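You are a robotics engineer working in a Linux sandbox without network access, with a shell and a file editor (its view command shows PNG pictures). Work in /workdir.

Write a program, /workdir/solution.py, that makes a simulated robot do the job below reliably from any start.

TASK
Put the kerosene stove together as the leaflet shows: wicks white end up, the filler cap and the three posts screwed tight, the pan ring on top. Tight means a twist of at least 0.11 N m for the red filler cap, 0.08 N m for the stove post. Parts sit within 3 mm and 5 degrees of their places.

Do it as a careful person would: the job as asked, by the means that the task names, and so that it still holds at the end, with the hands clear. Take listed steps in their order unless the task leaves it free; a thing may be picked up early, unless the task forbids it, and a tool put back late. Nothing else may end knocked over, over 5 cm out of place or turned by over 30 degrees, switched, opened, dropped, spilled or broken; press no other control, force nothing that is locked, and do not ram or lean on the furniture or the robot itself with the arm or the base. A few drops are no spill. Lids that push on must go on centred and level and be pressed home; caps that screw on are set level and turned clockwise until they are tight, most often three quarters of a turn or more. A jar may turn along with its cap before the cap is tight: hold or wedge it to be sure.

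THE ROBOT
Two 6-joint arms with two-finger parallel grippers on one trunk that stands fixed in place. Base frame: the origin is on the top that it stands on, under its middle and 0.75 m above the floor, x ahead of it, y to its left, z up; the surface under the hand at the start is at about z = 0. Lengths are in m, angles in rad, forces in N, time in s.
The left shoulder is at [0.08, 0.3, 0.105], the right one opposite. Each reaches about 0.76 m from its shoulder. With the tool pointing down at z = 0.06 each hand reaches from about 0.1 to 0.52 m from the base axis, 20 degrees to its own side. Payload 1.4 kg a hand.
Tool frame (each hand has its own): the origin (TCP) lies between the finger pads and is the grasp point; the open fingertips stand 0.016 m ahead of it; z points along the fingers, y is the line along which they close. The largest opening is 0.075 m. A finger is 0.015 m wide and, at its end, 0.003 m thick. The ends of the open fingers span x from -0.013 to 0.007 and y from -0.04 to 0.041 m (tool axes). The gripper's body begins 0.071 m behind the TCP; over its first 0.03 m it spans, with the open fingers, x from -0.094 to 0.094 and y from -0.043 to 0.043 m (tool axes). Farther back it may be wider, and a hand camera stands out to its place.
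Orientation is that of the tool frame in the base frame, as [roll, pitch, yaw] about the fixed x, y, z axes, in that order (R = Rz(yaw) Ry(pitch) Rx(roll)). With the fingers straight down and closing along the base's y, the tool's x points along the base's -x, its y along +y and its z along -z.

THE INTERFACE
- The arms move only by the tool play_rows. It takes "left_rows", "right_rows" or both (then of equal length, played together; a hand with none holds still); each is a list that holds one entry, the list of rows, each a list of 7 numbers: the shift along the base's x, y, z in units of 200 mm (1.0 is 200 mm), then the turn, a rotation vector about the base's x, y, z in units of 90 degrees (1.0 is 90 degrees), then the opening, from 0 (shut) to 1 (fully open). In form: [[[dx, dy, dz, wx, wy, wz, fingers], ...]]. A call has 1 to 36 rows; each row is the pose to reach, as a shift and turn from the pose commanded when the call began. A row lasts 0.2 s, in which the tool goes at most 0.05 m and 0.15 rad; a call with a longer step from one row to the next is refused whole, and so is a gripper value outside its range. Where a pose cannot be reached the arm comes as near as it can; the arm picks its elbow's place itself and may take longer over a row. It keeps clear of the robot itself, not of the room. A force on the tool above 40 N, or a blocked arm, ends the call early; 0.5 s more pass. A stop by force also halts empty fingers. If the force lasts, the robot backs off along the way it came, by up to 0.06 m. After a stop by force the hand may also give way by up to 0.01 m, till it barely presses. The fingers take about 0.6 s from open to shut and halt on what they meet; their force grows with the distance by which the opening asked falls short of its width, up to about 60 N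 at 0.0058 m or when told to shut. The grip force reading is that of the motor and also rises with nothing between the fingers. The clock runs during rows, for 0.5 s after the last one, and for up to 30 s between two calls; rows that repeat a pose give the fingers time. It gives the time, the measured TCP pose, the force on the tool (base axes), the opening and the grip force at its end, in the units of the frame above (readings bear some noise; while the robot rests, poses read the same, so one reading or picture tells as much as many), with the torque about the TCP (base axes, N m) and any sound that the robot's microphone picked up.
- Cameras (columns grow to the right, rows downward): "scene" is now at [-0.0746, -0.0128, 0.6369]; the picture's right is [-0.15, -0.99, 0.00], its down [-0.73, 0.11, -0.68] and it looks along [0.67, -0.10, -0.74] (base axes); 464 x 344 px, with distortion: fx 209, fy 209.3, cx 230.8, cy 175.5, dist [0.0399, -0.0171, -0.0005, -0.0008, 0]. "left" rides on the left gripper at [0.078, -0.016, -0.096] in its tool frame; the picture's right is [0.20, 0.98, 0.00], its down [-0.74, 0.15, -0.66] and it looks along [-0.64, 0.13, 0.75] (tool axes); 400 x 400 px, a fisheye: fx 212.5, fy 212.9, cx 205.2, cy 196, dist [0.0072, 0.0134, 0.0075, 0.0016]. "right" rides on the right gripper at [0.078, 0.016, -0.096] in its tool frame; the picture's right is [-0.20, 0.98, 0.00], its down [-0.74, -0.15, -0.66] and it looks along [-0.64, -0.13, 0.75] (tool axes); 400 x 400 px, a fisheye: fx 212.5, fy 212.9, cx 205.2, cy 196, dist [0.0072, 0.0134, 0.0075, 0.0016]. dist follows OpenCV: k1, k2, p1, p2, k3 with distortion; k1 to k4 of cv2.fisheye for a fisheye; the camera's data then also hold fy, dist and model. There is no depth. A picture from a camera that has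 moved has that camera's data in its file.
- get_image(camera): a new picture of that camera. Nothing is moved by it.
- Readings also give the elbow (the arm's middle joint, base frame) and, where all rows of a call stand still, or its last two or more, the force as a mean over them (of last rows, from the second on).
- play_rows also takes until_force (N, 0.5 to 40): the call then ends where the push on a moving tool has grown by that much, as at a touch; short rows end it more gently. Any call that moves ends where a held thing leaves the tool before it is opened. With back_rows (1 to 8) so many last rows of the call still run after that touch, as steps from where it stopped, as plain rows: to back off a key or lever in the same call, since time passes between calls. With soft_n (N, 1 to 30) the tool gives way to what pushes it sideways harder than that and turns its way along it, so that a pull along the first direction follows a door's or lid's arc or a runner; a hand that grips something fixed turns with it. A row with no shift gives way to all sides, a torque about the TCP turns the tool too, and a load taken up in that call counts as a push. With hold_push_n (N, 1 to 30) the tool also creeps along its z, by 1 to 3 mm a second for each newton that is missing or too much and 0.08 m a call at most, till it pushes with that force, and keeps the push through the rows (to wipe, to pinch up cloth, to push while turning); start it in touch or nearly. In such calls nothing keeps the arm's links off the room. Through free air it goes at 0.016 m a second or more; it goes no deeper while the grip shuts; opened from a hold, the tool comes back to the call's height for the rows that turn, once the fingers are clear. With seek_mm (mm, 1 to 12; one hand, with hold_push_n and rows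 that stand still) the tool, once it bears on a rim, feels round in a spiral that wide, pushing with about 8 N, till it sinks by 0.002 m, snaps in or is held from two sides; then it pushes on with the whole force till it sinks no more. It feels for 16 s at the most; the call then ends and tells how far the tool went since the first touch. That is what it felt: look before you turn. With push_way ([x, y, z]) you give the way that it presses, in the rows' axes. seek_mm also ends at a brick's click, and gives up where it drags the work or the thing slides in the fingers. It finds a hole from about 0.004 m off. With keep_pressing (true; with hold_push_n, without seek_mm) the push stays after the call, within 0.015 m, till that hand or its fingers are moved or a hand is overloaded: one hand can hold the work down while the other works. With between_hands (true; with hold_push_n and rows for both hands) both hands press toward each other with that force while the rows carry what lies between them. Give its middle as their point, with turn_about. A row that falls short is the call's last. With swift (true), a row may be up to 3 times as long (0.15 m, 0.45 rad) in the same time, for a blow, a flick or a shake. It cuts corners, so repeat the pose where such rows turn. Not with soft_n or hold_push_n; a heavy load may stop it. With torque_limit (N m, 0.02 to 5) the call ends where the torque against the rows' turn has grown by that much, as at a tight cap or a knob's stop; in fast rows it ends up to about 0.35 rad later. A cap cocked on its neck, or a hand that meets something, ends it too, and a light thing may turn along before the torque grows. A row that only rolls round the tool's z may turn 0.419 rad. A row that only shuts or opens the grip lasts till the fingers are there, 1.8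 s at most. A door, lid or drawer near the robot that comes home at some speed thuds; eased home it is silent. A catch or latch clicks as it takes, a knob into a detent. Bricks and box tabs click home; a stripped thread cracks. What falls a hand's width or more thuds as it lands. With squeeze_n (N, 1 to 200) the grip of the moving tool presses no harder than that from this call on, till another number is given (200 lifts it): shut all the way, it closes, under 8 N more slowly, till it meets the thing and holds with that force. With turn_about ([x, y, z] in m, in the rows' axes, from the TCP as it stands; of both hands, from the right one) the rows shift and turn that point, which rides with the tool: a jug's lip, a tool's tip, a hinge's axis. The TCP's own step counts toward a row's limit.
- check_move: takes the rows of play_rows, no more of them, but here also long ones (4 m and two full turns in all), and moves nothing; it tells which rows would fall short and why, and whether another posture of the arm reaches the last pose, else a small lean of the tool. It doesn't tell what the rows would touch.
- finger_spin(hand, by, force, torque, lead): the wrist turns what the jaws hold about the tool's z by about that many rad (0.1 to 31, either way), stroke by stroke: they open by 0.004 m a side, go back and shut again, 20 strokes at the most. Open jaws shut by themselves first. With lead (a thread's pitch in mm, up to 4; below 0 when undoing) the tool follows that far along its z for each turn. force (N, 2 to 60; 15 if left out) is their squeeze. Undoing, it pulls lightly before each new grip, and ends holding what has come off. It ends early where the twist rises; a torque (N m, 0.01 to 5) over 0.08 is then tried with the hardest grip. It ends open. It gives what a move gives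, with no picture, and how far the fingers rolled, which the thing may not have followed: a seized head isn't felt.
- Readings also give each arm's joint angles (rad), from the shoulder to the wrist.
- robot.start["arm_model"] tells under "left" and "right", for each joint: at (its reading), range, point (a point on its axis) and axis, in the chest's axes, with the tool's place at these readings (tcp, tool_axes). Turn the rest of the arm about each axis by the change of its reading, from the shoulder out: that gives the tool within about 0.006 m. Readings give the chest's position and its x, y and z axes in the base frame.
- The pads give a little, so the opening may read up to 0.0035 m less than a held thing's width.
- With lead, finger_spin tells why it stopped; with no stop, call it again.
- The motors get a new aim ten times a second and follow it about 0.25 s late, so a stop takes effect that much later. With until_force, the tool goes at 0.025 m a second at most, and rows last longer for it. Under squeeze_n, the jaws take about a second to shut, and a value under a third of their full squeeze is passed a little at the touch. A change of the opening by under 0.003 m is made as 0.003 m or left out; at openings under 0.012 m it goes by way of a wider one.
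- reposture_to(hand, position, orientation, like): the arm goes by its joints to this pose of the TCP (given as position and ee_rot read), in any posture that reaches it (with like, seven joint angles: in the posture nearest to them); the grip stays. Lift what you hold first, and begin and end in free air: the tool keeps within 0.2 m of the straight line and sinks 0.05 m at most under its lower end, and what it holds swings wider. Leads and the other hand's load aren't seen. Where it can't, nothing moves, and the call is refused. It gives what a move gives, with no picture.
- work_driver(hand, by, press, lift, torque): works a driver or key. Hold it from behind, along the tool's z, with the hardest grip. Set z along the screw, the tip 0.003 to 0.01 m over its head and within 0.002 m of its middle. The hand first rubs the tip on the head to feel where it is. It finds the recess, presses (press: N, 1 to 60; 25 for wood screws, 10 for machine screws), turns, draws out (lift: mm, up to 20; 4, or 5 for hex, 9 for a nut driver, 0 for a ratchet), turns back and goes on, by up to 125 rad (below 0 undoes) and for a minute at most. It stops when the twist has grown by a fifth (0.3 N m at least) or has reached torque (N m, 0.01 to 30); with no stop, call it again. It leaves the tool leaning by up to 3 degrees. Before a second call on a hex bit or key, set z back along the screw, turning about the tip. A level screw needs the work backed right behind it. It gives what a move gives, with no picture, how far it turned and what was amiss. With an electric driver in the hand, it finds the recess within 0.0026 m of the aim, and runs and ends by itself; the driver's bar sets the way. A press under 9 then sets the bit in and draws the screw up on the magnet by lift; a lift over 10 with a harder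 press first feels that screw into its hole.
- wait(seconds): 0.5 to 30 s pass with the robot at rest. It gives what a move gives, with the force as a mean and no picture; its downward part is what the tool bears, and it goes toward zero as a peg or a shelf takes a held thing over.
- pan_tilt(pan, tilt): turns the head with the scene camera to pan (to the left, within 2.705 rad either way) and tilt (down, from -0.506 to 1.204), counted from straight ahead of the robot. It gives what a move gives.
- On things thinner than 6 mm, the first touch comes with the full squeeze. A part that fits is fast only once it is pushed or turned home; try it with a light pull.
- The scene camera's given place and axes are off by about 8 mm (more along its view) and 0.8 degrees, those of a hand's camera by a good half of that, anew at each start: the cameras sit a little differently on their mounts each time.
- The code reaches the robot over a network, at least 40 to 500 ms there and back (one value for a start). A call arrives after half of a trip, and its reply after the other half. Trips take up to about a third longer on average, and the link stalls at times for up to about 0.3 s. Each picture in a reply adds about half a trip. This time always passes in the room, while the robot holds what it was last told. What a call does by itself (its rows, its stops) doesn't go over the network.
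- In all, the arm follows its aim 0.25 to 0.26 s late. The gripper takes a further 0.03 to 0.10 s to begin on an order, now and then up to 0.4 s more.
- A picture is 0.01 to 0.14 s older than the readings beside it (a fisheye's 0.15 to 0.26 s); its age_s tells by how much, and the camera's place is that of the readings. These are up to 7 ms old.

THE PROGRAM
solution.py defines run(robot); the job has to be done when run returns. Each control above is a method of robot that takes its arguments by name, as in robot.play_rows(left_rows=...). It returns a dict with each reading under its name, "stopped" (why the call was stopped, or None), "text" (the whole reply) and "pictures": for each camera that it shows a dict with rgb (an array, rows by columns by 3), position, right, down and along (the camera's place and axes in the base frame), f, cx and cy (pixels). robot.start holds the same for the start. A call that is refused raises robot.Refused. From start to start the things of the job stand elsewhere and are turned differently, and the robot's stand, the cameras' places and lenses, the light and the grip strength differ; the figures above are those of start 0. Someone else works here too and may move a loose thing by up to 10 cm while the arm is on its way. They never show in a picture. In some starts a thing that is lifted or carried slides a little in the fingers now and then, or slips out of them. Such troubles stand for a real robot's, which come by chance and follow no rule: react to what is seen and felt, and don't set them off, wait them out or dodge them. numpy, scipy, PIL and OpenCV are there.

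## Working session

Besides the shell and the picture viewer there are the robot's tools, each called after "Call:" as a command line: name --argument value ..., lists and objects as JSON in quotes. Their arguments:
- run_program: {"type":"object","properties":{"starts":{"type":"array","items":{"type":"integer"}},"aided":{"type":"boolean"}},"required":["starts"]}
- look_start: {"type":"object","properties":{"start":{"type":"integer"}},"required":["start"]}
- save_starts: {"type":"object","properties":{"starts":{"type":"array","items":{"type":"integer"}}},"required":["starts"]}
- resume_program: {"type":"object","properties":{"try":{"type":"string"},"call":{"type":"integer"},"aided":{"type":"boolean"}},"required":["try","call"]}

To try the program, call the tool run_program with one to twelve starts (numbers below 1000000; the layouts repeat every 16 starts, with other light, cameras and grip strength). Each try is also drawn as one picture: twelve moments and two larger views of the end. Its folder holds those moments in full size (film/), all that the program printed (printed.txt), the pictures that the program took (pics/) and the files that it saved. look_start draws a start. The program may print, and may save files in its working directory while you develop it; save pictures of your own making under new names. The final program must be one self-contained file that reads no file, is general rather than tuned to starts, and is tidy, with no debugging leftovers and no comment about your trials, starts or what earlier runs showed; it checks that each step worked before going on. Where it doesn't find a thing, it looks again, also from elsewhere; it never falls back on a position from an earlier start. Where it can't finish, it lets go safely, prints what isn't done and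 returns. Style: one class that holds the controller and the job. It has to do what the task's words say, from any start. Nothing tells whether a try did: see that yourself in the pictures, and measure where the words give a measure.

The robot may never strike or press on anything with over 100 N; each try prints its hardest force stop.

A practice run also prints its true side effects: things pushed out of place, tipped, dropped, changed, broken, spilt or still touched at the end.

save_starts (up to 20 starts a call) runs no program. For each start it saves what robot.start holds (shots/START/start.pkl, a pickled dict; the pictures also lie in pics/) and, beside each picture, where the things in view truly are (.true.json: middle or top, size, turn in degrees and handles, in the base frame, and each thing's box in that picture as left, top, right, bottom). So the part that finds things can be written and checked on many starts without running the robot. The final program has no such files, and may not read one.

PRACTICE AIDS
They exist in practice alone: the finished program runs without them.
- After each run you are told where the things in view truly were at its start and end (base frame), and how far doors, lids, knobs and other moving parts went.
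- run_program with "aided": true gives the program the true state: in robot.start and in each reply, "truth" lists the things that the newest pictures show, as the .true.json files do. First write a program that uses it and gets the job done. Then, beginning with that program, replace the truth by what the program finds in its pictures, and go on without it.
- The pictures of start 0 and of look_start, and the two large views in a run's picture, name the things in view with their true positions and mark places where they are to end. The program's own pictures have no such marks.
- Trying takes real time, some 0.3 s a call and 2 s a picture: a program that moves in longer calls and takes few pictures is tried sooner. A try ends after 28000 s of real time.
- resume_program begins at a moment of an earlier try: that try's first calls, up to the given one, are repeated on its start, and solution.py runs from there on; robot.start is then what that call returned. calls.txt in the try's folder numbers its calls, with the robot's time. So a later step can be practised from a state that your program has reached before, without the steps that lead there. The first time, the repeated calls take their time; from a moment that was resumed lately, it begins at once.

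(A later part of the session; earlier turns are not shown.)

View /workdir/tmp/a.png

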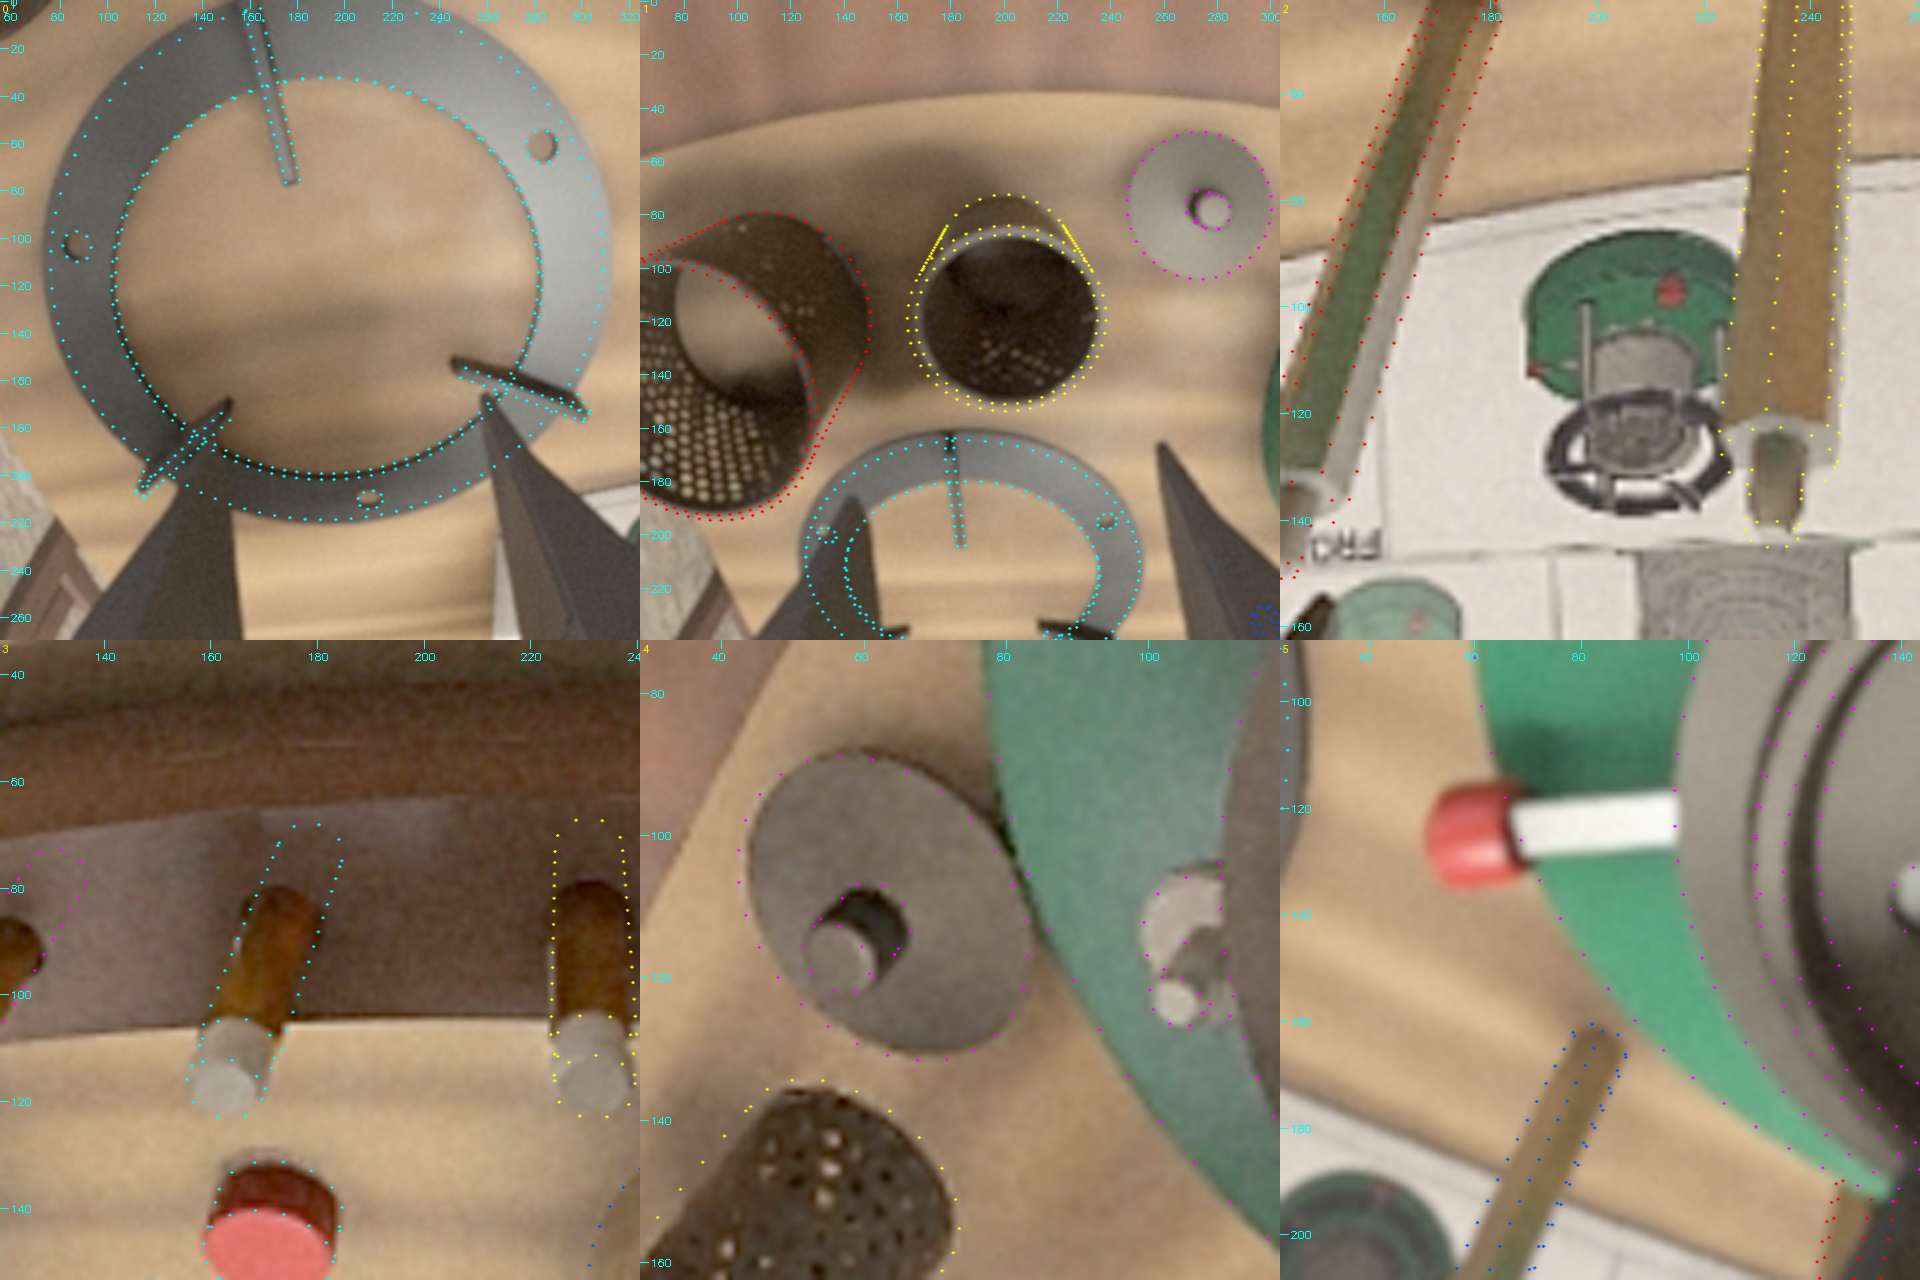

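```bash
cd /workdir && ls -la . src dev runs tmp && cat src/a_geom.py src/b_shapes.py src/c_fit.py
```

```text
.:
total 48
drwxr-xr-x  9 agent agent 4096 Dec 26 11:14 .
drwxr-xr-x 22 root  root  4096 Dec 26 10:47 ..
drwxr-xr-x  2 agent agent 4096 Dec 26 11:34 dev
drwxr-xr-x  2 agent agent 4096 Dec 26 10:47 pics
drwxr-xr-x  9 agent agent 4096 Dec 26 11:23 runs
drwxr-xr-x 18 agent agent 4096 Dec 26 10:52 shots
-rw-r--r--  1 agent agent 7295 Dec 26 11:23 solution.py
drwxr-xr-x  2 agent agent 4096 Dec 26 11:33 src
drwxr-xr-x  3 agent agent 4096 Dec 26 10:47 start0
drwxr-xr-x  2 agent agent 4096 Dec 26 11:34 tmp

dev:
total 92
drwxr-xr-x 2 agent agent 4096 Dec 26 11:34 .
drwxr-xr-x 9 agent agent 4096 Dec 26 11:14 ..
-rw-r--r-- 1 agent agent 1950 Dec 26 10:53 base.py
-rw-r--r-- 1 agent agent 2438 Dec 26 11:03 cam.py
-rw-r--r-- 1 agent agent  758 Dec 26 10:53 e1.py
-rw-r--r-- 1 agent agent 1627 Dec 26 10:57 e2.py
-rw-r--r-- 1 agent agent 1411 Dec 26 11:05 e3.py
-rw-r--r-- 1 agent agent 1022 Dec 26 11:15 e4.py
-rw-r--r-- 1 agent agent 1195 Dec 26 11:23 e5.py
-rw-r--r-- 1 agent agent 1780 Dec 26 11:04 edge.py
-rw-r--r-- 1 agent agent 2292 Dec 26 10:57 ex2.py
-rw-r--r-- 1 agent agent 3406 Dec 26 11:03 g1.py
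-rw-r--r-- 1 agent agent 3105 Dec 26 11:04 g2.py
-rw-r--r-- 1 agent agent 3056 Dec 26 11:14 g3.py
-rw-r--r-- 1 agent agent 2372 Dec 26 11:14 g4.py
-rw-r--r-- 1 agent agent 3331 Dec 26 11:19 g5.py
-rw-r--r-- 1 agent agent  844 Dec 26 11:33 g6.py
-rw-r--r-- 1 agent agent  204 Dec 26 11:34 g7.py
-rw-r--r-- 1 agent agent 1858 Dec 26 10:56 kin.py
-rw-r--r-- 1 agent agent  505 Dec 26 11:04 lib.py
-rw-r--r-- 1 agent agent  863 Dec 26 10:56 mont.py
-rw-r--r-- 1 agent agent 1311 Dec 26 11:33 v.py
-rw-r--r-- 1 agent agent  646 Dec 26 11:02 zoom.py

runs:
total 36
drwxr-xr-x 9 agent agent 4096 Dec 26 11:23 .
drwxr-xr-x 9 agent agent 4096 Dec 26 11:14 ..
drwxr-xr-x 4 agent agent 4096 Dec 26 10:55 002_start1
drwxr-xr-x 4 agent agent 4096 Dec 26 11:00 003_start1
drwxr-xr-x 4 agent agent 4096 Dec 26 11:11 004_start2
drwxr-xr-x 4 agent agent 4096 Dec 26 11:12 004_start3
drwxr-xr-x 4 agent agent 4096 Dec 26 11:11 004_start5
drwxr-xr-x 4 agent agent 4096 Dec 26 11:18 005_start2
drwxr-xr-x 4 agent agent 4096 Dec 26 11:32 006_start2

src:
total 24
drwxr-xr-x 2 agent agent 4096 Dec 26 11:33 .
drwxr-xr-x 9 agent agent 4096 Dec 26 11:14 ..
-rw-r--r-- 1 agent agent 3643 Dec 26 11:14 a_geom.py
-rw-r--r-- 1 agent agent 2916 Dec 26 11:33 b_shapes.py
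-rw-r--r-- 1 agent agent 7750 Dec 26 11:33 c_fit.py

tmp:
total 4232
drwxr-xr-x 2 agent agent    4096 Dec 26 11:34 .
drwxr-xr-x 9 agent agent    4096 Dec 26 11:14 ..
-rw-r--r-- 1 agent agent 2044560 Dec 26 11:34 a.png
-rw-r--r-- 1 agent agent 1830907 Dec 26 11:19 b.png
-rw-r--r-- 1 agent agent    1491 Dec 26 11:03 g1.pkl
-rw-r--r-- 1 agent agent    1182 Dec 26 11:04 g2.pkl
-rw-r--r-- 1 agent agent  416724 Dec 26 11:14 g3.pkl
-rw-r--r-- 1 agent agent   12501 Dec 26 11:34 g6.pkl
-rw-r--r-- 1 agent agent     278 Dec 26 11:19 mount2.pkl
import numpy as np
import cv2
from types import SimpleNamespace as Data
from scipy.spatial.transform import Rotation

DEG = np.pi / 180
UP = np.array([0.0, 0.0, 1.0])


def unit(v):
    return v / (np.linalg.norm(v, axis=-1, keepdims=True) + 1e-12)


def turn(rotvec):
    return cv2.Rodrigues(np.asarray(rotvec, float))[0]


def turn_of(rot):
    return Rotation.from_matrix(rot).as_rotvec()


def polar(radius, angle, z=0.0):
    return np.array([radius * np.cos(angle), radius * np.sin(angle), z])


def make_view(picture):
    """A picture with its camera's place, and the edge maps used to match outlines."""
    axes = np.array([picture["right"], picture["down"], picture["along"]], float).T
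    rgb = np.asarray(picture["rgb"], np.float32)
    view = Data(pos=np.array(picture["position"], float), rot=Rotation.from_matrix(axes).as_matrix(),
                focal=np.array([picture["f"], picture["fy"]]), centre=np.array([picture["cx"], picture["cy"]]),
                dist=np.array(picture["dist"]), fisheye=picture["model"] == "fisheye", rgb=rgb)
    view.smooth = cv2.GaussianBlur(rgb, (0, 0), 0.6)
    soft = np.sqrt(cv2.GaussianBlur(rgb, (0, 0), 0.8) + 8) * 20
    gx, gy = cv2.Sobel(soft, cv2.CV_32F, 1, 0) / 8, cv2.Sobel(soft, cv2.CV_32F, 0, 1) / 8
    xx, yy, xy = (gx * gx).sum(2), (gy * gy).sum(2), (gx * gy).sum(2)
    view.grain = np.dstack([xx - yy, 2 * xy]) / (xx + yy + 40)[..., None]
    view.free = np.zeros(rgb.shape[:2], np.uint8)
    view.free[3:-3, 3:-3] = 1
    if view.fisheye:
        v, u = np.indices(view.free.shape)
        view.free[np.hypot(u - view.centre[0], v - view.centre[1]) > 1.07 * view.focal[0]] = 0
    return view


def to_pixels(view, local):
    k = view.dist
    if view.fisheye:
        r = np.hypot(local[..., 0], local[..., 1]) + 1e-12
        t = np.minimum(np.arctan2(r, local[..., 2]), 1.7)
        s = t * t
        flat = local[..., :2] * (t * (1 + s * (k[0] + s * (k[1] + s * (k[2] + s * k[3])))) / r)[..., None]
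    else:
        depth = np.maximum(local[..., 2], 0.45 * np.hypot(local[..., 0], local[..., 1]) + 1e-6)
        x, y = local[..., 0] / depth, local[..., 1] / depth
        s = x * x + y * y
        g = 1 + s * (k[0] + s * (k[1] + s * k[4]))
        flat = np.stack([x * g + 2 * k[2] * x * y + k[3] * (s + 2 * x * x),
                         y * g + k[2] * (s + 2 * y * y) + 2 * k[3] * x * y], -1)
    return flat * view.focal + view.centre


def project(view, points):
    return to_pixels(view, (np.asarray(points, float) - view.pos) @ view.rot)


def rays(view, pixels):
    """Unit directions in the base frame through these pixels."""
    flat = (np.asarray(pixels, float) - view.centre) / view.focal
    guess = flat.copy()
    for _ in range(10):
        if view.fisheye:
            t = np.linalg.norm(guess, axis=-1, keepdims=True) + 1e-12
            local = np.concatenate([guess * np.sin(t) / t, np.cos(t)], -1)
        else:
            local = np.concatenate([guess, np.ones_like(guess[..., :1])], -1)
        guess += 0.9 * (flat - (to_pixels(view, local) - view.centre) / view.focal)
    return unit(local) @ view.rot.T


def on_level(view, pixels, z):
    way = rays(view, pixels)
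    return view.pos + way * ((z - view.pos[2]) / np.minimum(way[..., 2], -1e-3))[..., None]


def sample(image, pixels, how=cv2.INTER_LINEAR):
    grid = np.asarray(pixels, np.float32).reshape(-1, 2)
    count = len(grid)
    grid = np.vstack([grid, np.zeros((-count % 1024, 2), np.float32)]).reshape(-1, 1024, 2)
    values = cv2.remap(image, grid, None, how).reshape((-1,) + image.shape[2:])
    return values[:count].reshape(np.shape(pixels)[:-1] + image.shape[2:])
def drum(z0, z1, r0, r1=None, bore=(0, 0), at=(0, 0), edges="bts", solid=True):
    """An upright cone or tube; edges names those that show: bottom, top, sides, inner top (i), inner bottom (j)."""
    return Data(x=at[0], y=at[1], z0=z0, z1=z1, r0=r0, r1=r1 or r0, bore0=bore[0], bore1=bore[1], edges=edges, solid=solid)


def shape(drums, lines=()):
    solids = [[d.x, d.y, d.z0, d.z1, min(d.r0, d.r1), max(d.bore0, d.bore1) or -1] for d in drums if d.solid]
    return Data(drums=drums, lines=lines, solids=np.array(solids).T,
                height=max(d.z1 for d in drums), radius=max(d.r0 for d in drums))


def fin_lines(angle):
    corners = [(0.045, 0.022), (0.104, 0.022), (0.104, 0.004)]
    side = polar(0.002, angle + np.pi / 2)
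    return [(polar(a[0], angle, a[1]) + s * side, polar(b[0], angle, b[1]) + s * side)
            for a, b in zip(corners, corners[1:]) for s in (-1, 1)]


WICK_HOLES = [polar(0.0365, k * 60 * DEG, 0.100) for k in range(6)]
STUDS = [polar(0.090, k * 120 * DEG, 0.0636) for k in range(3)]
NECK = polar(0.097, np.pi, 0.072)
LEVER = polar(0.118, -50 * DEG, 0.090)
SHAPES = {
    "tank": shape([drum(0, 0.056, 0.1183, edges="ts"), drum(0.056, 0.061, 0.085, edges=""), drum(0.061, 0.097, 0.043, edges=""),
                   drum(0.097, 0.100, 0.068, edges="t"),
                   drum(0.100, 0.107, 0.058, 0.056, bore=(0.0504, 0.0527), edges="btij"),
                   drum(0.100, 0.109, 0.0245, 0.0215, edges="bt"),
                   drum(0.060, 0.072, 0.0115, bore=(0.0087, 0.0087), at=NECK, edges="tis")]
                  + [drum(0.099, 0.100, 0.0056, at=p, edges="t", solid=False) for p in WICK_HOLES]
                  + [drum(0.060, 0.0636, 0.010, at=p, edges="t") for p in STUDS]
                  + [drum(0.0636, 0.076, 0.0035, at=p, edges="ts") for p in STUDS]),
    "cap": shape([drum(0, 0.016, 0.015)]),
    "wick": shape([drum(0, 0.052, 0.005, edges="bs"), drum(0.052, 0.060, 0.0045, edges="bts")]),
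    "narrow": shape([drum(0, 0.085, 0.0285, bore=(0.026, 0.026), edges="btsi")]),
    "wide": shape([drum(0, 0.085, 0.0495, bore=(0.047, 0.047), edges="btsi")]),
    "shield": shape([drum(0, 0.094, 0.062, bore=(0.0595, 0.0595), edges="btsi")]),
    "spreader": shape([drum(0, 0.008, 0.024, edges=""), drum(0.008, 0.011, 0.031, edges="t"), drum(0.011, 0.025, 0.007)]),
    "post": shape([drum(0, 0.140, 0.0075, edges=""), drum(0.140, 0.152, 0.0035, edges="ts")],
                  [(polar(0.00866, k * 60 * DEG), polar(0.00866, k * 60 * DEG, 0.14)) for k in range(6)]
                  + [(polar(0.00866, k * 60 * DEG, z), polar(0.00866, (k + 1) * 60 * DEG, z)) for k in range(6) for z in (0, 0.14)]),
    "ring": shape([drum(0, 0.004, 0.100, bore=(0.076, 0.076), edges="tij")]
                  + [drum(0, 0.004, 0.0055, at=p, edges="t", solid=False) for p in STUDS],
                  [line for k in range(3) for line in fin_lines((60 + 120 * k) * DEG)]),
}


def make_body(kind, pos, rot=None):
    return Data(kind=kind, pos=np.array(pos, float), rot=np.eye(3) if rot is None else rot)


def outline(body, view, spacing=4.0):
    """Points and directions along the edges that a body could show to a camera."""
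    shape = SHAPES[body.kind]
    eye = (view.pos - body.pos) @ body.rot
    points, ways = [], []

    def count(length, middle, least):
        return int(np.clip(length * view.focal[0] / np.linalg.norm(eye - middle) / spacing, least, 90))

    def line(a, b):
        n = count(np.linalg.norm(b - a), (a + b) / 2, 1)
        points.append(a + np.outer((np.arange(n) + 0.5) / n, b - a))
        ways.append(np.tile(unit(b - a), (n, 1)))

    for d in shape.drums:
        for key, z, r in (("b", d.z0, d.r0), ("t", d.z1, d.r1), ("j", d.z0, d.bore0), ("i", d.z1, d.bore1)):
            if key in d.edges:
                middle = np.array([d.x, d.y, z])
                n = count(2 * np.pi * r, middle, 8)
                angle = 2 * np.pi * (np.arange(n) + 0.5) / n
                points.append(middle + r * np.c_[np.cos(angle), np.sin(angle), 0 * angle])
                ways.append(np.c_[-np.sin(angle), np.cos(angle), 0 * angle])
        reach = np.hypot(eye[0] - d.x, eye[1] - d.y)
        if "s" in d.edges and reach > 1.1 * d.r0:
            for side in (-1, 1):
                angle = np.arctan2(eye[1] - d.y, eye[0] - d.x) + side * np.arccos(d.r0 / reach)
                line(polar(d.r0, angle, d.z0) + [d.x, d.y, 0], polar(d.r1, angle, d.z1) + [d.x, d.y, 0])
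    for a, b in shape.lines:
        line(np.array(a), np.array(b))
    return body.pos + np.vstack(points) @ body.rot.T, np.vstack(ways) @ body.rot.T


def hidden(points, eye, bodies, slack=0.0004):
    """Which points lie behind one of the bodies, seen from the eye."""
    out = np.zeros(len(points), bool)
    for body in bodies:
        x, y, z0, z1, outer, bore = SHAPES[body.kind].solids[:, :, None]
        start = (points - body.pos) @ body.rot
        way = (eye - body.pos) @ body.rot - start
        rise = np.where(np.abs(way[:, 2]) < 1e-6, 1e-6, way[:, 2])
        a, b = (z0 + slack - start[:, 2]) / rise, (z1 - slack - start[:, 2]) / rise
        first, last = np.maximum(np.minimum(a, b), 0), np.minimum(np.maximum(a, b), 1)
        px, py = start[:, 0] - x, start[:, 1] - y
        nearest = np.clip(-(px * way[:, 0] + py * way[:, 1]) / (way[:, 0] ** 2 + way[:, 1] ** 2 + 1e-12), first, last)
        radius = [np.hypot(px + t * way[:, 0], py + t * way[:, 1]) for t in (nearest, first, last)]
        out |= ((first < last) & (radius[0] < outer - slack) & (np.maximum(*radius[1:]) > bore + slack)).any(0)
    return out


def shown(body, view, world, spacing=4.0):
    points, ways = outline(body, view, spacing)
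    keep = ~hidden(points, view.pos, [body] + [other for other in world if other is not body])
    return points[keep], ways[keep]


def across(view, points, ways):
    pixels = project(view, points)
    along = unit(project(view, points + 1e-4 * ways) - pixels)
    return pixels, np.stack([-along[..., 1], along[..., 0]], -1)


def agreement(view, points, ways, moves, pivot, blur):
    """For each trial move (shift, turn about the pivot) of an outline, the sum of its agreement with the picture."""
    field = cv2.GaussianBlur(view.grain, (0, 0), blur) * view.free[..., None]
    total = np.zeros(len(moves))
    if len(points):
        for i in range(0, len(moves), 1500):
            part = moves[i:i + 1500]
            rots = Rotation.from_rotvec(part[:, 3:]).as_matrix().transpose(0, 2, 1)
            pixels, n = across(view, (points - pivot) @ rots + pivot + part[:, None, :3], ways @ rots)
            seen = sample(field, pixels)
            total[i:i + 1500] = (seen[..., 0] * (n[..., 0] ** 2 - n[..., 1] ** 2) + seen[..., 1] * 2 * n[..., 0] * n[..., 1]).sum(1)
    return total


def grid(*axes):
    """All sums of steps along the given axes; each is (six numbers, half range, step)."""
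    moves = np.zeros((1, 6))
    for way, span, step in axes:
        n = int(round(span / step))
        moves = (moves[:, None] + np.outer(np.arange(-n, n + 1) * step, way)).reshape(-1, 6)
    return moves


def nearest_edges(view, pixels, normals, reach):
    """How far along its normal each outline point is from an edge in the picture, and that edge's strength."""
    steps = np.arange(-reach - 1, reach + 1.01, 0.25)
    side = np.c_[normals[:, 1], -normals[:, 0]]
    spots = pixels[:, None] + normals[:, None] * steps[:, None]
    profile = sum(sample(view.smooth, spots + k * side[:, None], cv2.INTER_CUBIC) for k in (-1.2, 0, 1.2)) / 3
    slope = np.linalg.norm(profile[:, 4:] - profile[:, :-4], axis=2)
    steps = steps[3:-3]
    peak = (slope[:, 1:-1] >= slope[:, :-2]) & (slope[:, 1:-1] > slope[:, 2:])
    best = (np.sqrt(slope[:, 1:-1]) * peak * np.exp(-(steps / reach) ** 2)).argmax(1)
    row = np.arange(len(pixels))
    a, b, c = slope[row, best], slope[row, best + 1], slope[row, best + 2]
    offset = steps[best] + 0.125 * np.clip((a - c) / np.minimum(a - 2 * b + c, -1e-6), -1, 1)
    return offset, b * peak[row, best]


def displace(thing, move):
    thing.pos, thing.rot = thing.pos + move[:3], turn(move[3:]) @ thing.rot


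def fit(views, bodies, spreads, world, reaches=(4, 3, 2.5, 2, 1.5, 1.5)):
    """Moves cameras and bodies together, each within its spread, until outlines lie on the pictures' edges.

    Returns the covariance of all the moves and, for each body and view, the matched and the visible points' count.
    """
    things = views + bodies
    stiffness = np.diag(1 / np.concatenate(spreads) ** 2)
    total = np.zeros(6 * len(things))
    for reach in reaches:
        slopes, gaps, weights, owners = [], [], [], []
        for v, view in enumerate(views):
            for b, body in enumerate(bodies):
                points, ways = shown(body, view, world)
                keep = sample(view.free, project(view, points), cv2.INTER_NEAREST) > 0 if len(points) else []
                if np.sum(keep) == 0:
                    continue
                points = points[keep]
                pixels, normals = across(view, points, ways[keep])
                gap, strength = nearest_edges(view, pixels, normals, reach)
                pull = np.stack([((project(view, points + 1e-5 * e) - pixels) * normals).sum(1) for e in np.eye(3)], 1) / 1e-5
                slope = np.zeros((len(points), len(things), 6))
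                slope[:, v] = -np.c_[pull, np.cross(points - view.pos, pull)]
                slope[:, len(views) + b] = np.c_[pull, np.cross(points - body.pos, pull)]
                slopes.append(slope.reshape(len(points), -1))
                gaps.append(gap)
                weights.append(np.clip((strength - 3) / 10, 0, 1))
                owners.append(np.full(len(points), b * len(views) + v))
        if not slopes:
            return np.linalg.inv(stiffness), np.zeros((len(bodies), len(views))), np.zeros((len(bodies), len(views)))
        slopes, gaps, weights, owners = np.vstack(slopes), *map(np.concatenate, (gaps, weights, owners))
        step = np.zeros_like(total)
        for k in range(6):
            trust = weights / (1 + ((gaps - slopes @ step) / (reach * (0.6 if k < 2 else 0.3))) ** 2) / 0.6 ** 2
            normal = (slopes.T * trust) @ slopes + stiffness
            step = np.linalg.solve(normal, (slopes.T * trust) @ gaps - stiffness @ total)
        total += step
        for thing, move in zip(things, step.reshape(-1, 6)):
            displace(thing, move)
    good = (np.abs(gaps - slopes @ step) < 0.8) & (weights > 0.2)
    counts = [np.bincount(owners, w, len(bodies) * len(views)).reshape(len(bodies), -1) for w in (good * 1.0, np.ones(len(good)))]
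    return np.linalg.inv(normal), *counts
```

```bash
cd /workdir && for f in lib.py base.py kin.py ex2.py v.py g7.py g4.py; do echo "=== $f"; cat dev/$f; done
```

```text
=== lib.py
import sys,glob,json,os
exec(open('/workdir/dev/base.py').read()); exec(open('/workdir/dev/kin.py').read())
sys.path.insert(0,'/workdir/dev')
from mont import mont
def start(i): return pickle.load(open(f'/workdir/shots/{i}/start.pkl','rb'))
def lastrun(k=-1): return sorted(glob.glob('/workdir/runs/*'),key=lambda p:int(os.path.basename(p).split('_')[0]))[k]
exec(open('/workdir/dev/ex2.py').read())
from zoom import zoom
exec(open('/workdir/dev/cam.py').read())
exec(open('/workdir/dev/edge.py').read())
=== base.py
import numpy as np, cv2, pickle, time
from scipy.spatial.transform import Rotation as Rot
np.set_printoptions(precision=4, suppress=True, linewidth=160)
DOWN = np.diag([-1.0, 1.0, -1.0])
def rz(a): return Rot.from_rotvec([0,0,a]).as_matrix()
def ry(a): return Rot.from_rotvec([0,a,0]).as_matrix()
def rx(a): return Rot.from_rotvec([a,0,0]).as_matrix()
D=np.pi/180
class Ex:
    def __init__(s, robot):
        s.r=robot; s.last=robot.start; s.open={h:min(1,robot.start[h+'_finger_gap']/0.075) for h in('left','right')}; s.log=[]; s.n=0
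    def pose(s,h):
        return np.array(s.last[h+'_position']), Rot.from_euler('xyz',s.last[h+'_ee_rot']).as_matrix()
    def keep(s,o,tag=''):
        if 'left_position' in o: s.last=o
        s.log.append((tag,{k:v for k,v in o.items()}))
        return o
    def rel(s,h,dp,dw=(0,0,0),g=None,v=0.03,w=0.12,hold=0,**kw):
        dp=np.array(dp,float);dw=np.array(dw,float)
        if g is not None: s.open[h]=g
        n=int(max(1,np.ceil(np.linalg.norm(dp)/v),np.ceil(np.linalg.norm(dw)/w)))
        rows=[[*(dp*(i/n)/0.2),*(dw*(i/n)/(np.pi/2)),s.open[h]] for i in range(1,n+1)]
        rows+=[rows[-1]]*hold
        rows=[[float(x) for x in r] for r in rows]
        return s.keep(s.r.play_rows(**{h+'_rows':[rows]},**kw),('rel',h,dp,dw))
    def go(s,h,p,R=None,it=1,**kw):
        for i in range(it):
            p0,R0=s.pose(h)
            o=s.rel(h,np.array(p)-p0,Rot.from_matrix((R if R is not None else R0)@R0.T).as_rotvec(),**kw)
        p0,R0=s.pose(h)
        print('go',h,np.array(p),'err mm',(p0-p)*1000,'deg',Rot.from_matrix(R0@(R if R is not None else R0).T).as_rotvec()/D,o['stopped'],o[h+'_ft_force'],o['time_s'])
        return o
    def pic(s,c,tag=''):
        o=s.r.get_image(camera=c); o=dict(o); o['state']={k:v for k,v in s.last.items() if k not in('pictures','truth')}
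        s.log.append((('pic',c,tag),o)); return o
    def save(s):
        pickle.dump(s.log,open('log.pkl','wb'))
=== kin.py
class Kin:
    """Forward and inverse kinematics of one arm from the robot's own arm model."""
    def __init__(self, start, hand):
        m = start['arm_model'][hand]
        use = [i for i in range(7) if np.linalg.norm(m['axis'][i]) > 0.5]
        self.use = use
        chest = np.array(start['chest position'])
        self.at = np.array(m['at'])[use]
        self.lo, self.hi = np.array(m['range'])[use].T
        self.point = np.array(m['point'])[use] + chest
        self.axis = np.array(m['axis'])[use]
        self.axis /= np.linalg.norm(self.axis, axis=1)[:, None]
        self.tcp = np.array(m['tcp']) + chest
        u, _, vt = np.linalg.svd(np.array(m['tool_axes']).T)
        self.rot = u @ vt
    def chain(self, q):
        R, t = np.eye(3), np.zeros(3)
        pts, axs = [], []
        for a, p, d in zip(self.axis, self.point, q - self.at):
            pts.append(R @ p + t); axs.append(R @ a)
            Q = cv2.Rodrigues(a * d)[0]
            t = t + R @ (p - Q @ p)
            R = R @ Q
        return R @ self.tcp + t, R @ self.rot, np.array(pts), np.array(axs)
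    def fk(self, q):
        return self.chain(q)[:2]
    def jac(self, q):
        p, R, pts, axs = self.chain(q)
        return np.vstack([np.cross(axs, p - pts).T, axs.T])
    def ik(self, p, R, q0=None):
        q = (self.at if q0 is None else q0).copy()
        for _ in range(60):
            p1, R1, pts, axs = self.chain(q)
            e = np.r_[p - p1, cv2.Rodrigues(R @ R1.T)[0].ravel()]
            if np.linalg.norm(e) < 1e-6:
                break
            J = np.vstack([np.cross(axs, p1 - pts).T, axs.T])
            dq = J.T @ np.linalg.solve(J @ J.T + 1e-5 * np.eye(6), e)
            q = q + dq * min(1, 0.4 / np.abs(dq).max())
        margin = np.minimum(q - self.lo, self.hi - q).min() if np.linalg.norm(e) < 1e-4 else -9
        return q, margin
=== ex2.py
BASE={'left':np.array([0.06,0.3]),'right':np.array([0.06,-0.3])}
def tool(az,pitch): return rz(az)@ry(-pitch)@DOWN
def azim(h,p): return np.arctan2(p[1]-BASE[h][1],p[0]-BASE[h][0])
class Ex2(Ex):
    def __init__(s,robot,st=None):
        super().__init__(robot)
        st=st or robot.start
        if 'arm_model' not in st: st=pickle.load(open('/workdir/shots/1/start.pkl','rb'))
        s.K={h:Kin(st,h) for h in BASE}
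        s.cmd={h:s.pose(h) for h in BASE}
    def q(s,h): return np.array(s.last[h+'_joint angles'])[s.K[h].use]
    def play(s,h,poses,g=None,**kw):
        if g is not None: s.open[h]=g
        o=None
        for i in range(0,len(poses),36):
            p0,R0=s.cmd[h]
            rows=[[float(x) for x in [*((p-p0)/0.2),*(Rot.from_matrix(R@R0.T).as_rotvec()/(np.pi/2)),s.open[h]]] for p,R in poses[i:i+36]]
            o=s.r.play_rows(**{h+'_rows':[rows]},**kw)
            s.cmd[h]=poses[i:i+36][-1]
            s.keep(o,('play',h,s.cmd[h]))
            odd=[k for k in o if 'reach' in k]
            if o['stopped'] or odd:
                print('STOP',o['stopped'],[(k,o[k]) for k in odd]); s.cmd[h]=s.pose(h); break
        return o
    def jgo(s,h,p,R,v=0.03,hold=0,**kw):
        K=s.K[h]; p=np.array(p,float)
        q0,_=K.ik(*s.cmd[h],s.q(h)); q1,m=K.ik(p,R,q0)
        if m<0.0: print('UNREACHABLE',h,p,m,q1); return
        P=[K.fk(q0+(q1-q0)*t) for t in np.linspace(0,1,21)]
        L=max(np.linalg.norm(a[0]-b[0]) for a,b in zip(P,P[1:]))*20
        A=max(Rot.from_matrix(a[1]@b[1].T).magnitude() for a,b in zip(P,P[1:]))*20
        n=int(max(1,np.ceil(L/v),np.ceil(A/0.12)))
        return s.play(h,[K.fk(q0+(q1-q0)*i/n) for i in range(1,n+1)]+[(p,R)]*hold,**kw)
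    def lgo(s,h,p,R=None,v=0.03,w=0.12,hold=0,**kw):
        p0,R0=s.cmd[h]; p=np.array(p,float); R=R0 if R is None else R
        dw=Rot.from_matrix(R@R0.T).as_rotvec()
        n=int(max(1,np.ceil(np.linalg.norm(p-p0)/v),np.ceil(np.linalg.norm(dw)/w)))
        return s.play(h,[(p0+(p-p0)*i/n,Rot.from_rotvec(dw*i/n).as_matrix()@R0) for i in range(1,n+1)]+[(p,R)]*hold,**kw)
    def at(s,h,p,pitch,daz=0,**kw):
        return s.jgo(h,p,tool(azim(h,p)+daz*D,pitch*D),**kw)
    def err(s,h):
        p,R=s.pose(h); return (p-s.cmd[h][0])*1000, Rot.from_matrix(R@s.cmd[h][1].T).as_rotvec()/D
=== v.py
exec(open('/workdir/dev/lib.py').read())
for f in ('a_geom','b_shapes','c_fit'): exec(open(f'/workdir/src/{f}.py').read())
def loadpic(f):
    j=json.load(open(f.replace('.png','.json'))); j['rgb']=np.ascontiguousarray(cv2.imread(f)[:,:,::-1]); return j
def draw(v,bodies,world=None,box=None,s=3,gamma=.65,spacing=3):
    H,W=v.rgb.shape[:2]; x0,y0,x1,y1=[int(a) for a in (box or (0,0,W,H))]; x0=max(x0,0);y0=max(y0,0)
    z=zoom(v.rgb.astype(np.uint8),x0,y0,x1,y1,s,gamma); C=[(255,0,255),(0,255,255),(255,255,0),(255,0,0),(0,80,255)]
    for i,b in enumerate(bodies):
        P=shown(b,v,world or bodies,spacing)[0]
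        if not len(P): continue
        uv=project(v,P); ok=sample(v.free,uv,cv2.INTER_NEAREST)>0
        for u,w in uv[ok]: cv2.circle(z,(int((u-x0+.5)*s*16-8),int((w-y0+.5)*s*16-8)),14,C[i%5],-1,cv2.LINE_AA,4)
    return z
def around(v,p,r=50):
    u,w=project(v,p); u=np.clip(u,r,v.rgb.shape[1]-r); w=np.clip(w,r,v.rgb.shape[0]-r); return (u-r,w-r,u+r,w+r)
def layout(dx=0,dy=0):
    B=lambda k,x,y,z=.009,a=0: make_body(k,[x+dx,y+dy,z],rz(a))
    return [B('tank',.32,0),B('cap',.365,.185),B('narrow',.255,-.245),B('wide',.27,-.355),B('shield',.385,.32),B('spreader',.23,-.165),B('ring',.44,-.275)]+[B('post',.487,y) for y in(.08,0,-.08)]+[B('wick',.26,.17+.042*i,.036) for i in range(6)]
=== g7.py
exec(open('/workdir/dev/v.py').read())
V=pickle.load(open('tmp/g6.pkl','rb')); W=layout()
def gv(r,n):
    f=glob.glob(f'runs/{r}_*/pics/{n}*.png')[0]; v=make_view(loadpic(f)); v.pos,v.rot=V[f]; return v
=== g4.py
exec(open('dev/lib.py').read())
from scipy.optimize import least_squares
out=pickle.load(open('tmp/g3.pkl','rb'))
for run,L in out.items():
    st=start(int(run.split('start')[1]))
    for h in BASE:
        K=Kin(st,h); M=[d for d in L if d['h']==h and d['n']>0.85*d['N']]
        mo=[]
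        for d in M:
            s=d['state']; p=np.array(s[h+'_position']); R=Rot.from_euler('xyz',s[h+'_ee_rot']).as_matrix()
            d['qj']=np.array(s[h+'_joint angles'])[K.use]; d['p']=p; d['Rt']=R
            mo.append(np.r_[R.T@(d['pos0']-p),Rot.from_matrix(R.T@d['R0']).as_rotvec()])
        mo=np.array(mo); m=mo.mean(0); Rm=Rot.from_rotvec(m[3:]).as_matrix()
        for d in M:
            Rt=d['R0']@Rm.T; d['q']=K.ik(d['pos0']-Rt@m[:3],Rt,d['qj'])[0]
        if run[-1]=='2': print(h,'mount',m,'sd',mo.std(0)*1000,'q-qj',(np.mean([d['q']-d['qj'] for d in M],0)*1000).round(1),(np.std([d['q']-d['qj'] for d in M],0)*1000).round(1))
        def grav(q):
            p,R,pts,ax=K.chain(q); cs=[(pts[1]+pts[2])/2,(pts[2]+pts[3])/2,pts[4],pts[5]*.6+p*.4]; ms=[1.2,1.0,.5,.7]; first=[1,2,3,5]
            return np.array([sum(mm*np.cross(c-pts[j],[0,0,-9.8])@ax[j] for c,mm,f in zip(cs,ms,first) if f>=j) for j in range(6)])
        for d in M:
            d['g']=grav(d['q']); d['tau']=K.jac(d['q']).T@np.r_[d['state'][h+'_ft_force'],d['state'][h+'_moment']]
        for name,use in (('mount',[6,7,8,9,10,11]),('joints',range(6)),('j+m',range(12)),('j+m+g',range(16)),('+back',range(22))):
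            use=list(use)
            def res(y,raw=False):
                x=np.zeros(22); x[use]=y; r=[]
                for d in M:
                    p,R=K.fk(d['q']+x[:6]+np.r_[0,x[12:16],0]*d['g']+x[16:22]*np.tanh(d['tau']/np.array([.5,1,1,.3,.3,.05])))
                    pos=p+R@(m[:3]+x[6:9]); Rc=R@Rot.from_rotvec(x[9:12]).as_matrix()@Rm
                    e=np.r_[pos-d['pos'],Rot.from_matrix(Rc@d['R'].T).as_rotvec()]
                    r.append(e if raw else e/np.array([.0005]*3+[.002]*3))
                return np.array(r) if raw else np.r_[np.ravel(r),(x/np.r_[[.05]*6,[.004]*3,[.008 if name!='mount' else .1]*3,[.01]*4,[.01]*6])]
            S=least_squares(res,np.zeros(len(use)),x_scale=.01); e=res(S.x,True)
            print(run[-1],h[0],name,'rms',(np.sqrt((e**2).mean(0))*1000).round(1), (S.x*1000).round(0).astype(int) if name in('j+m','+back') else '')
```

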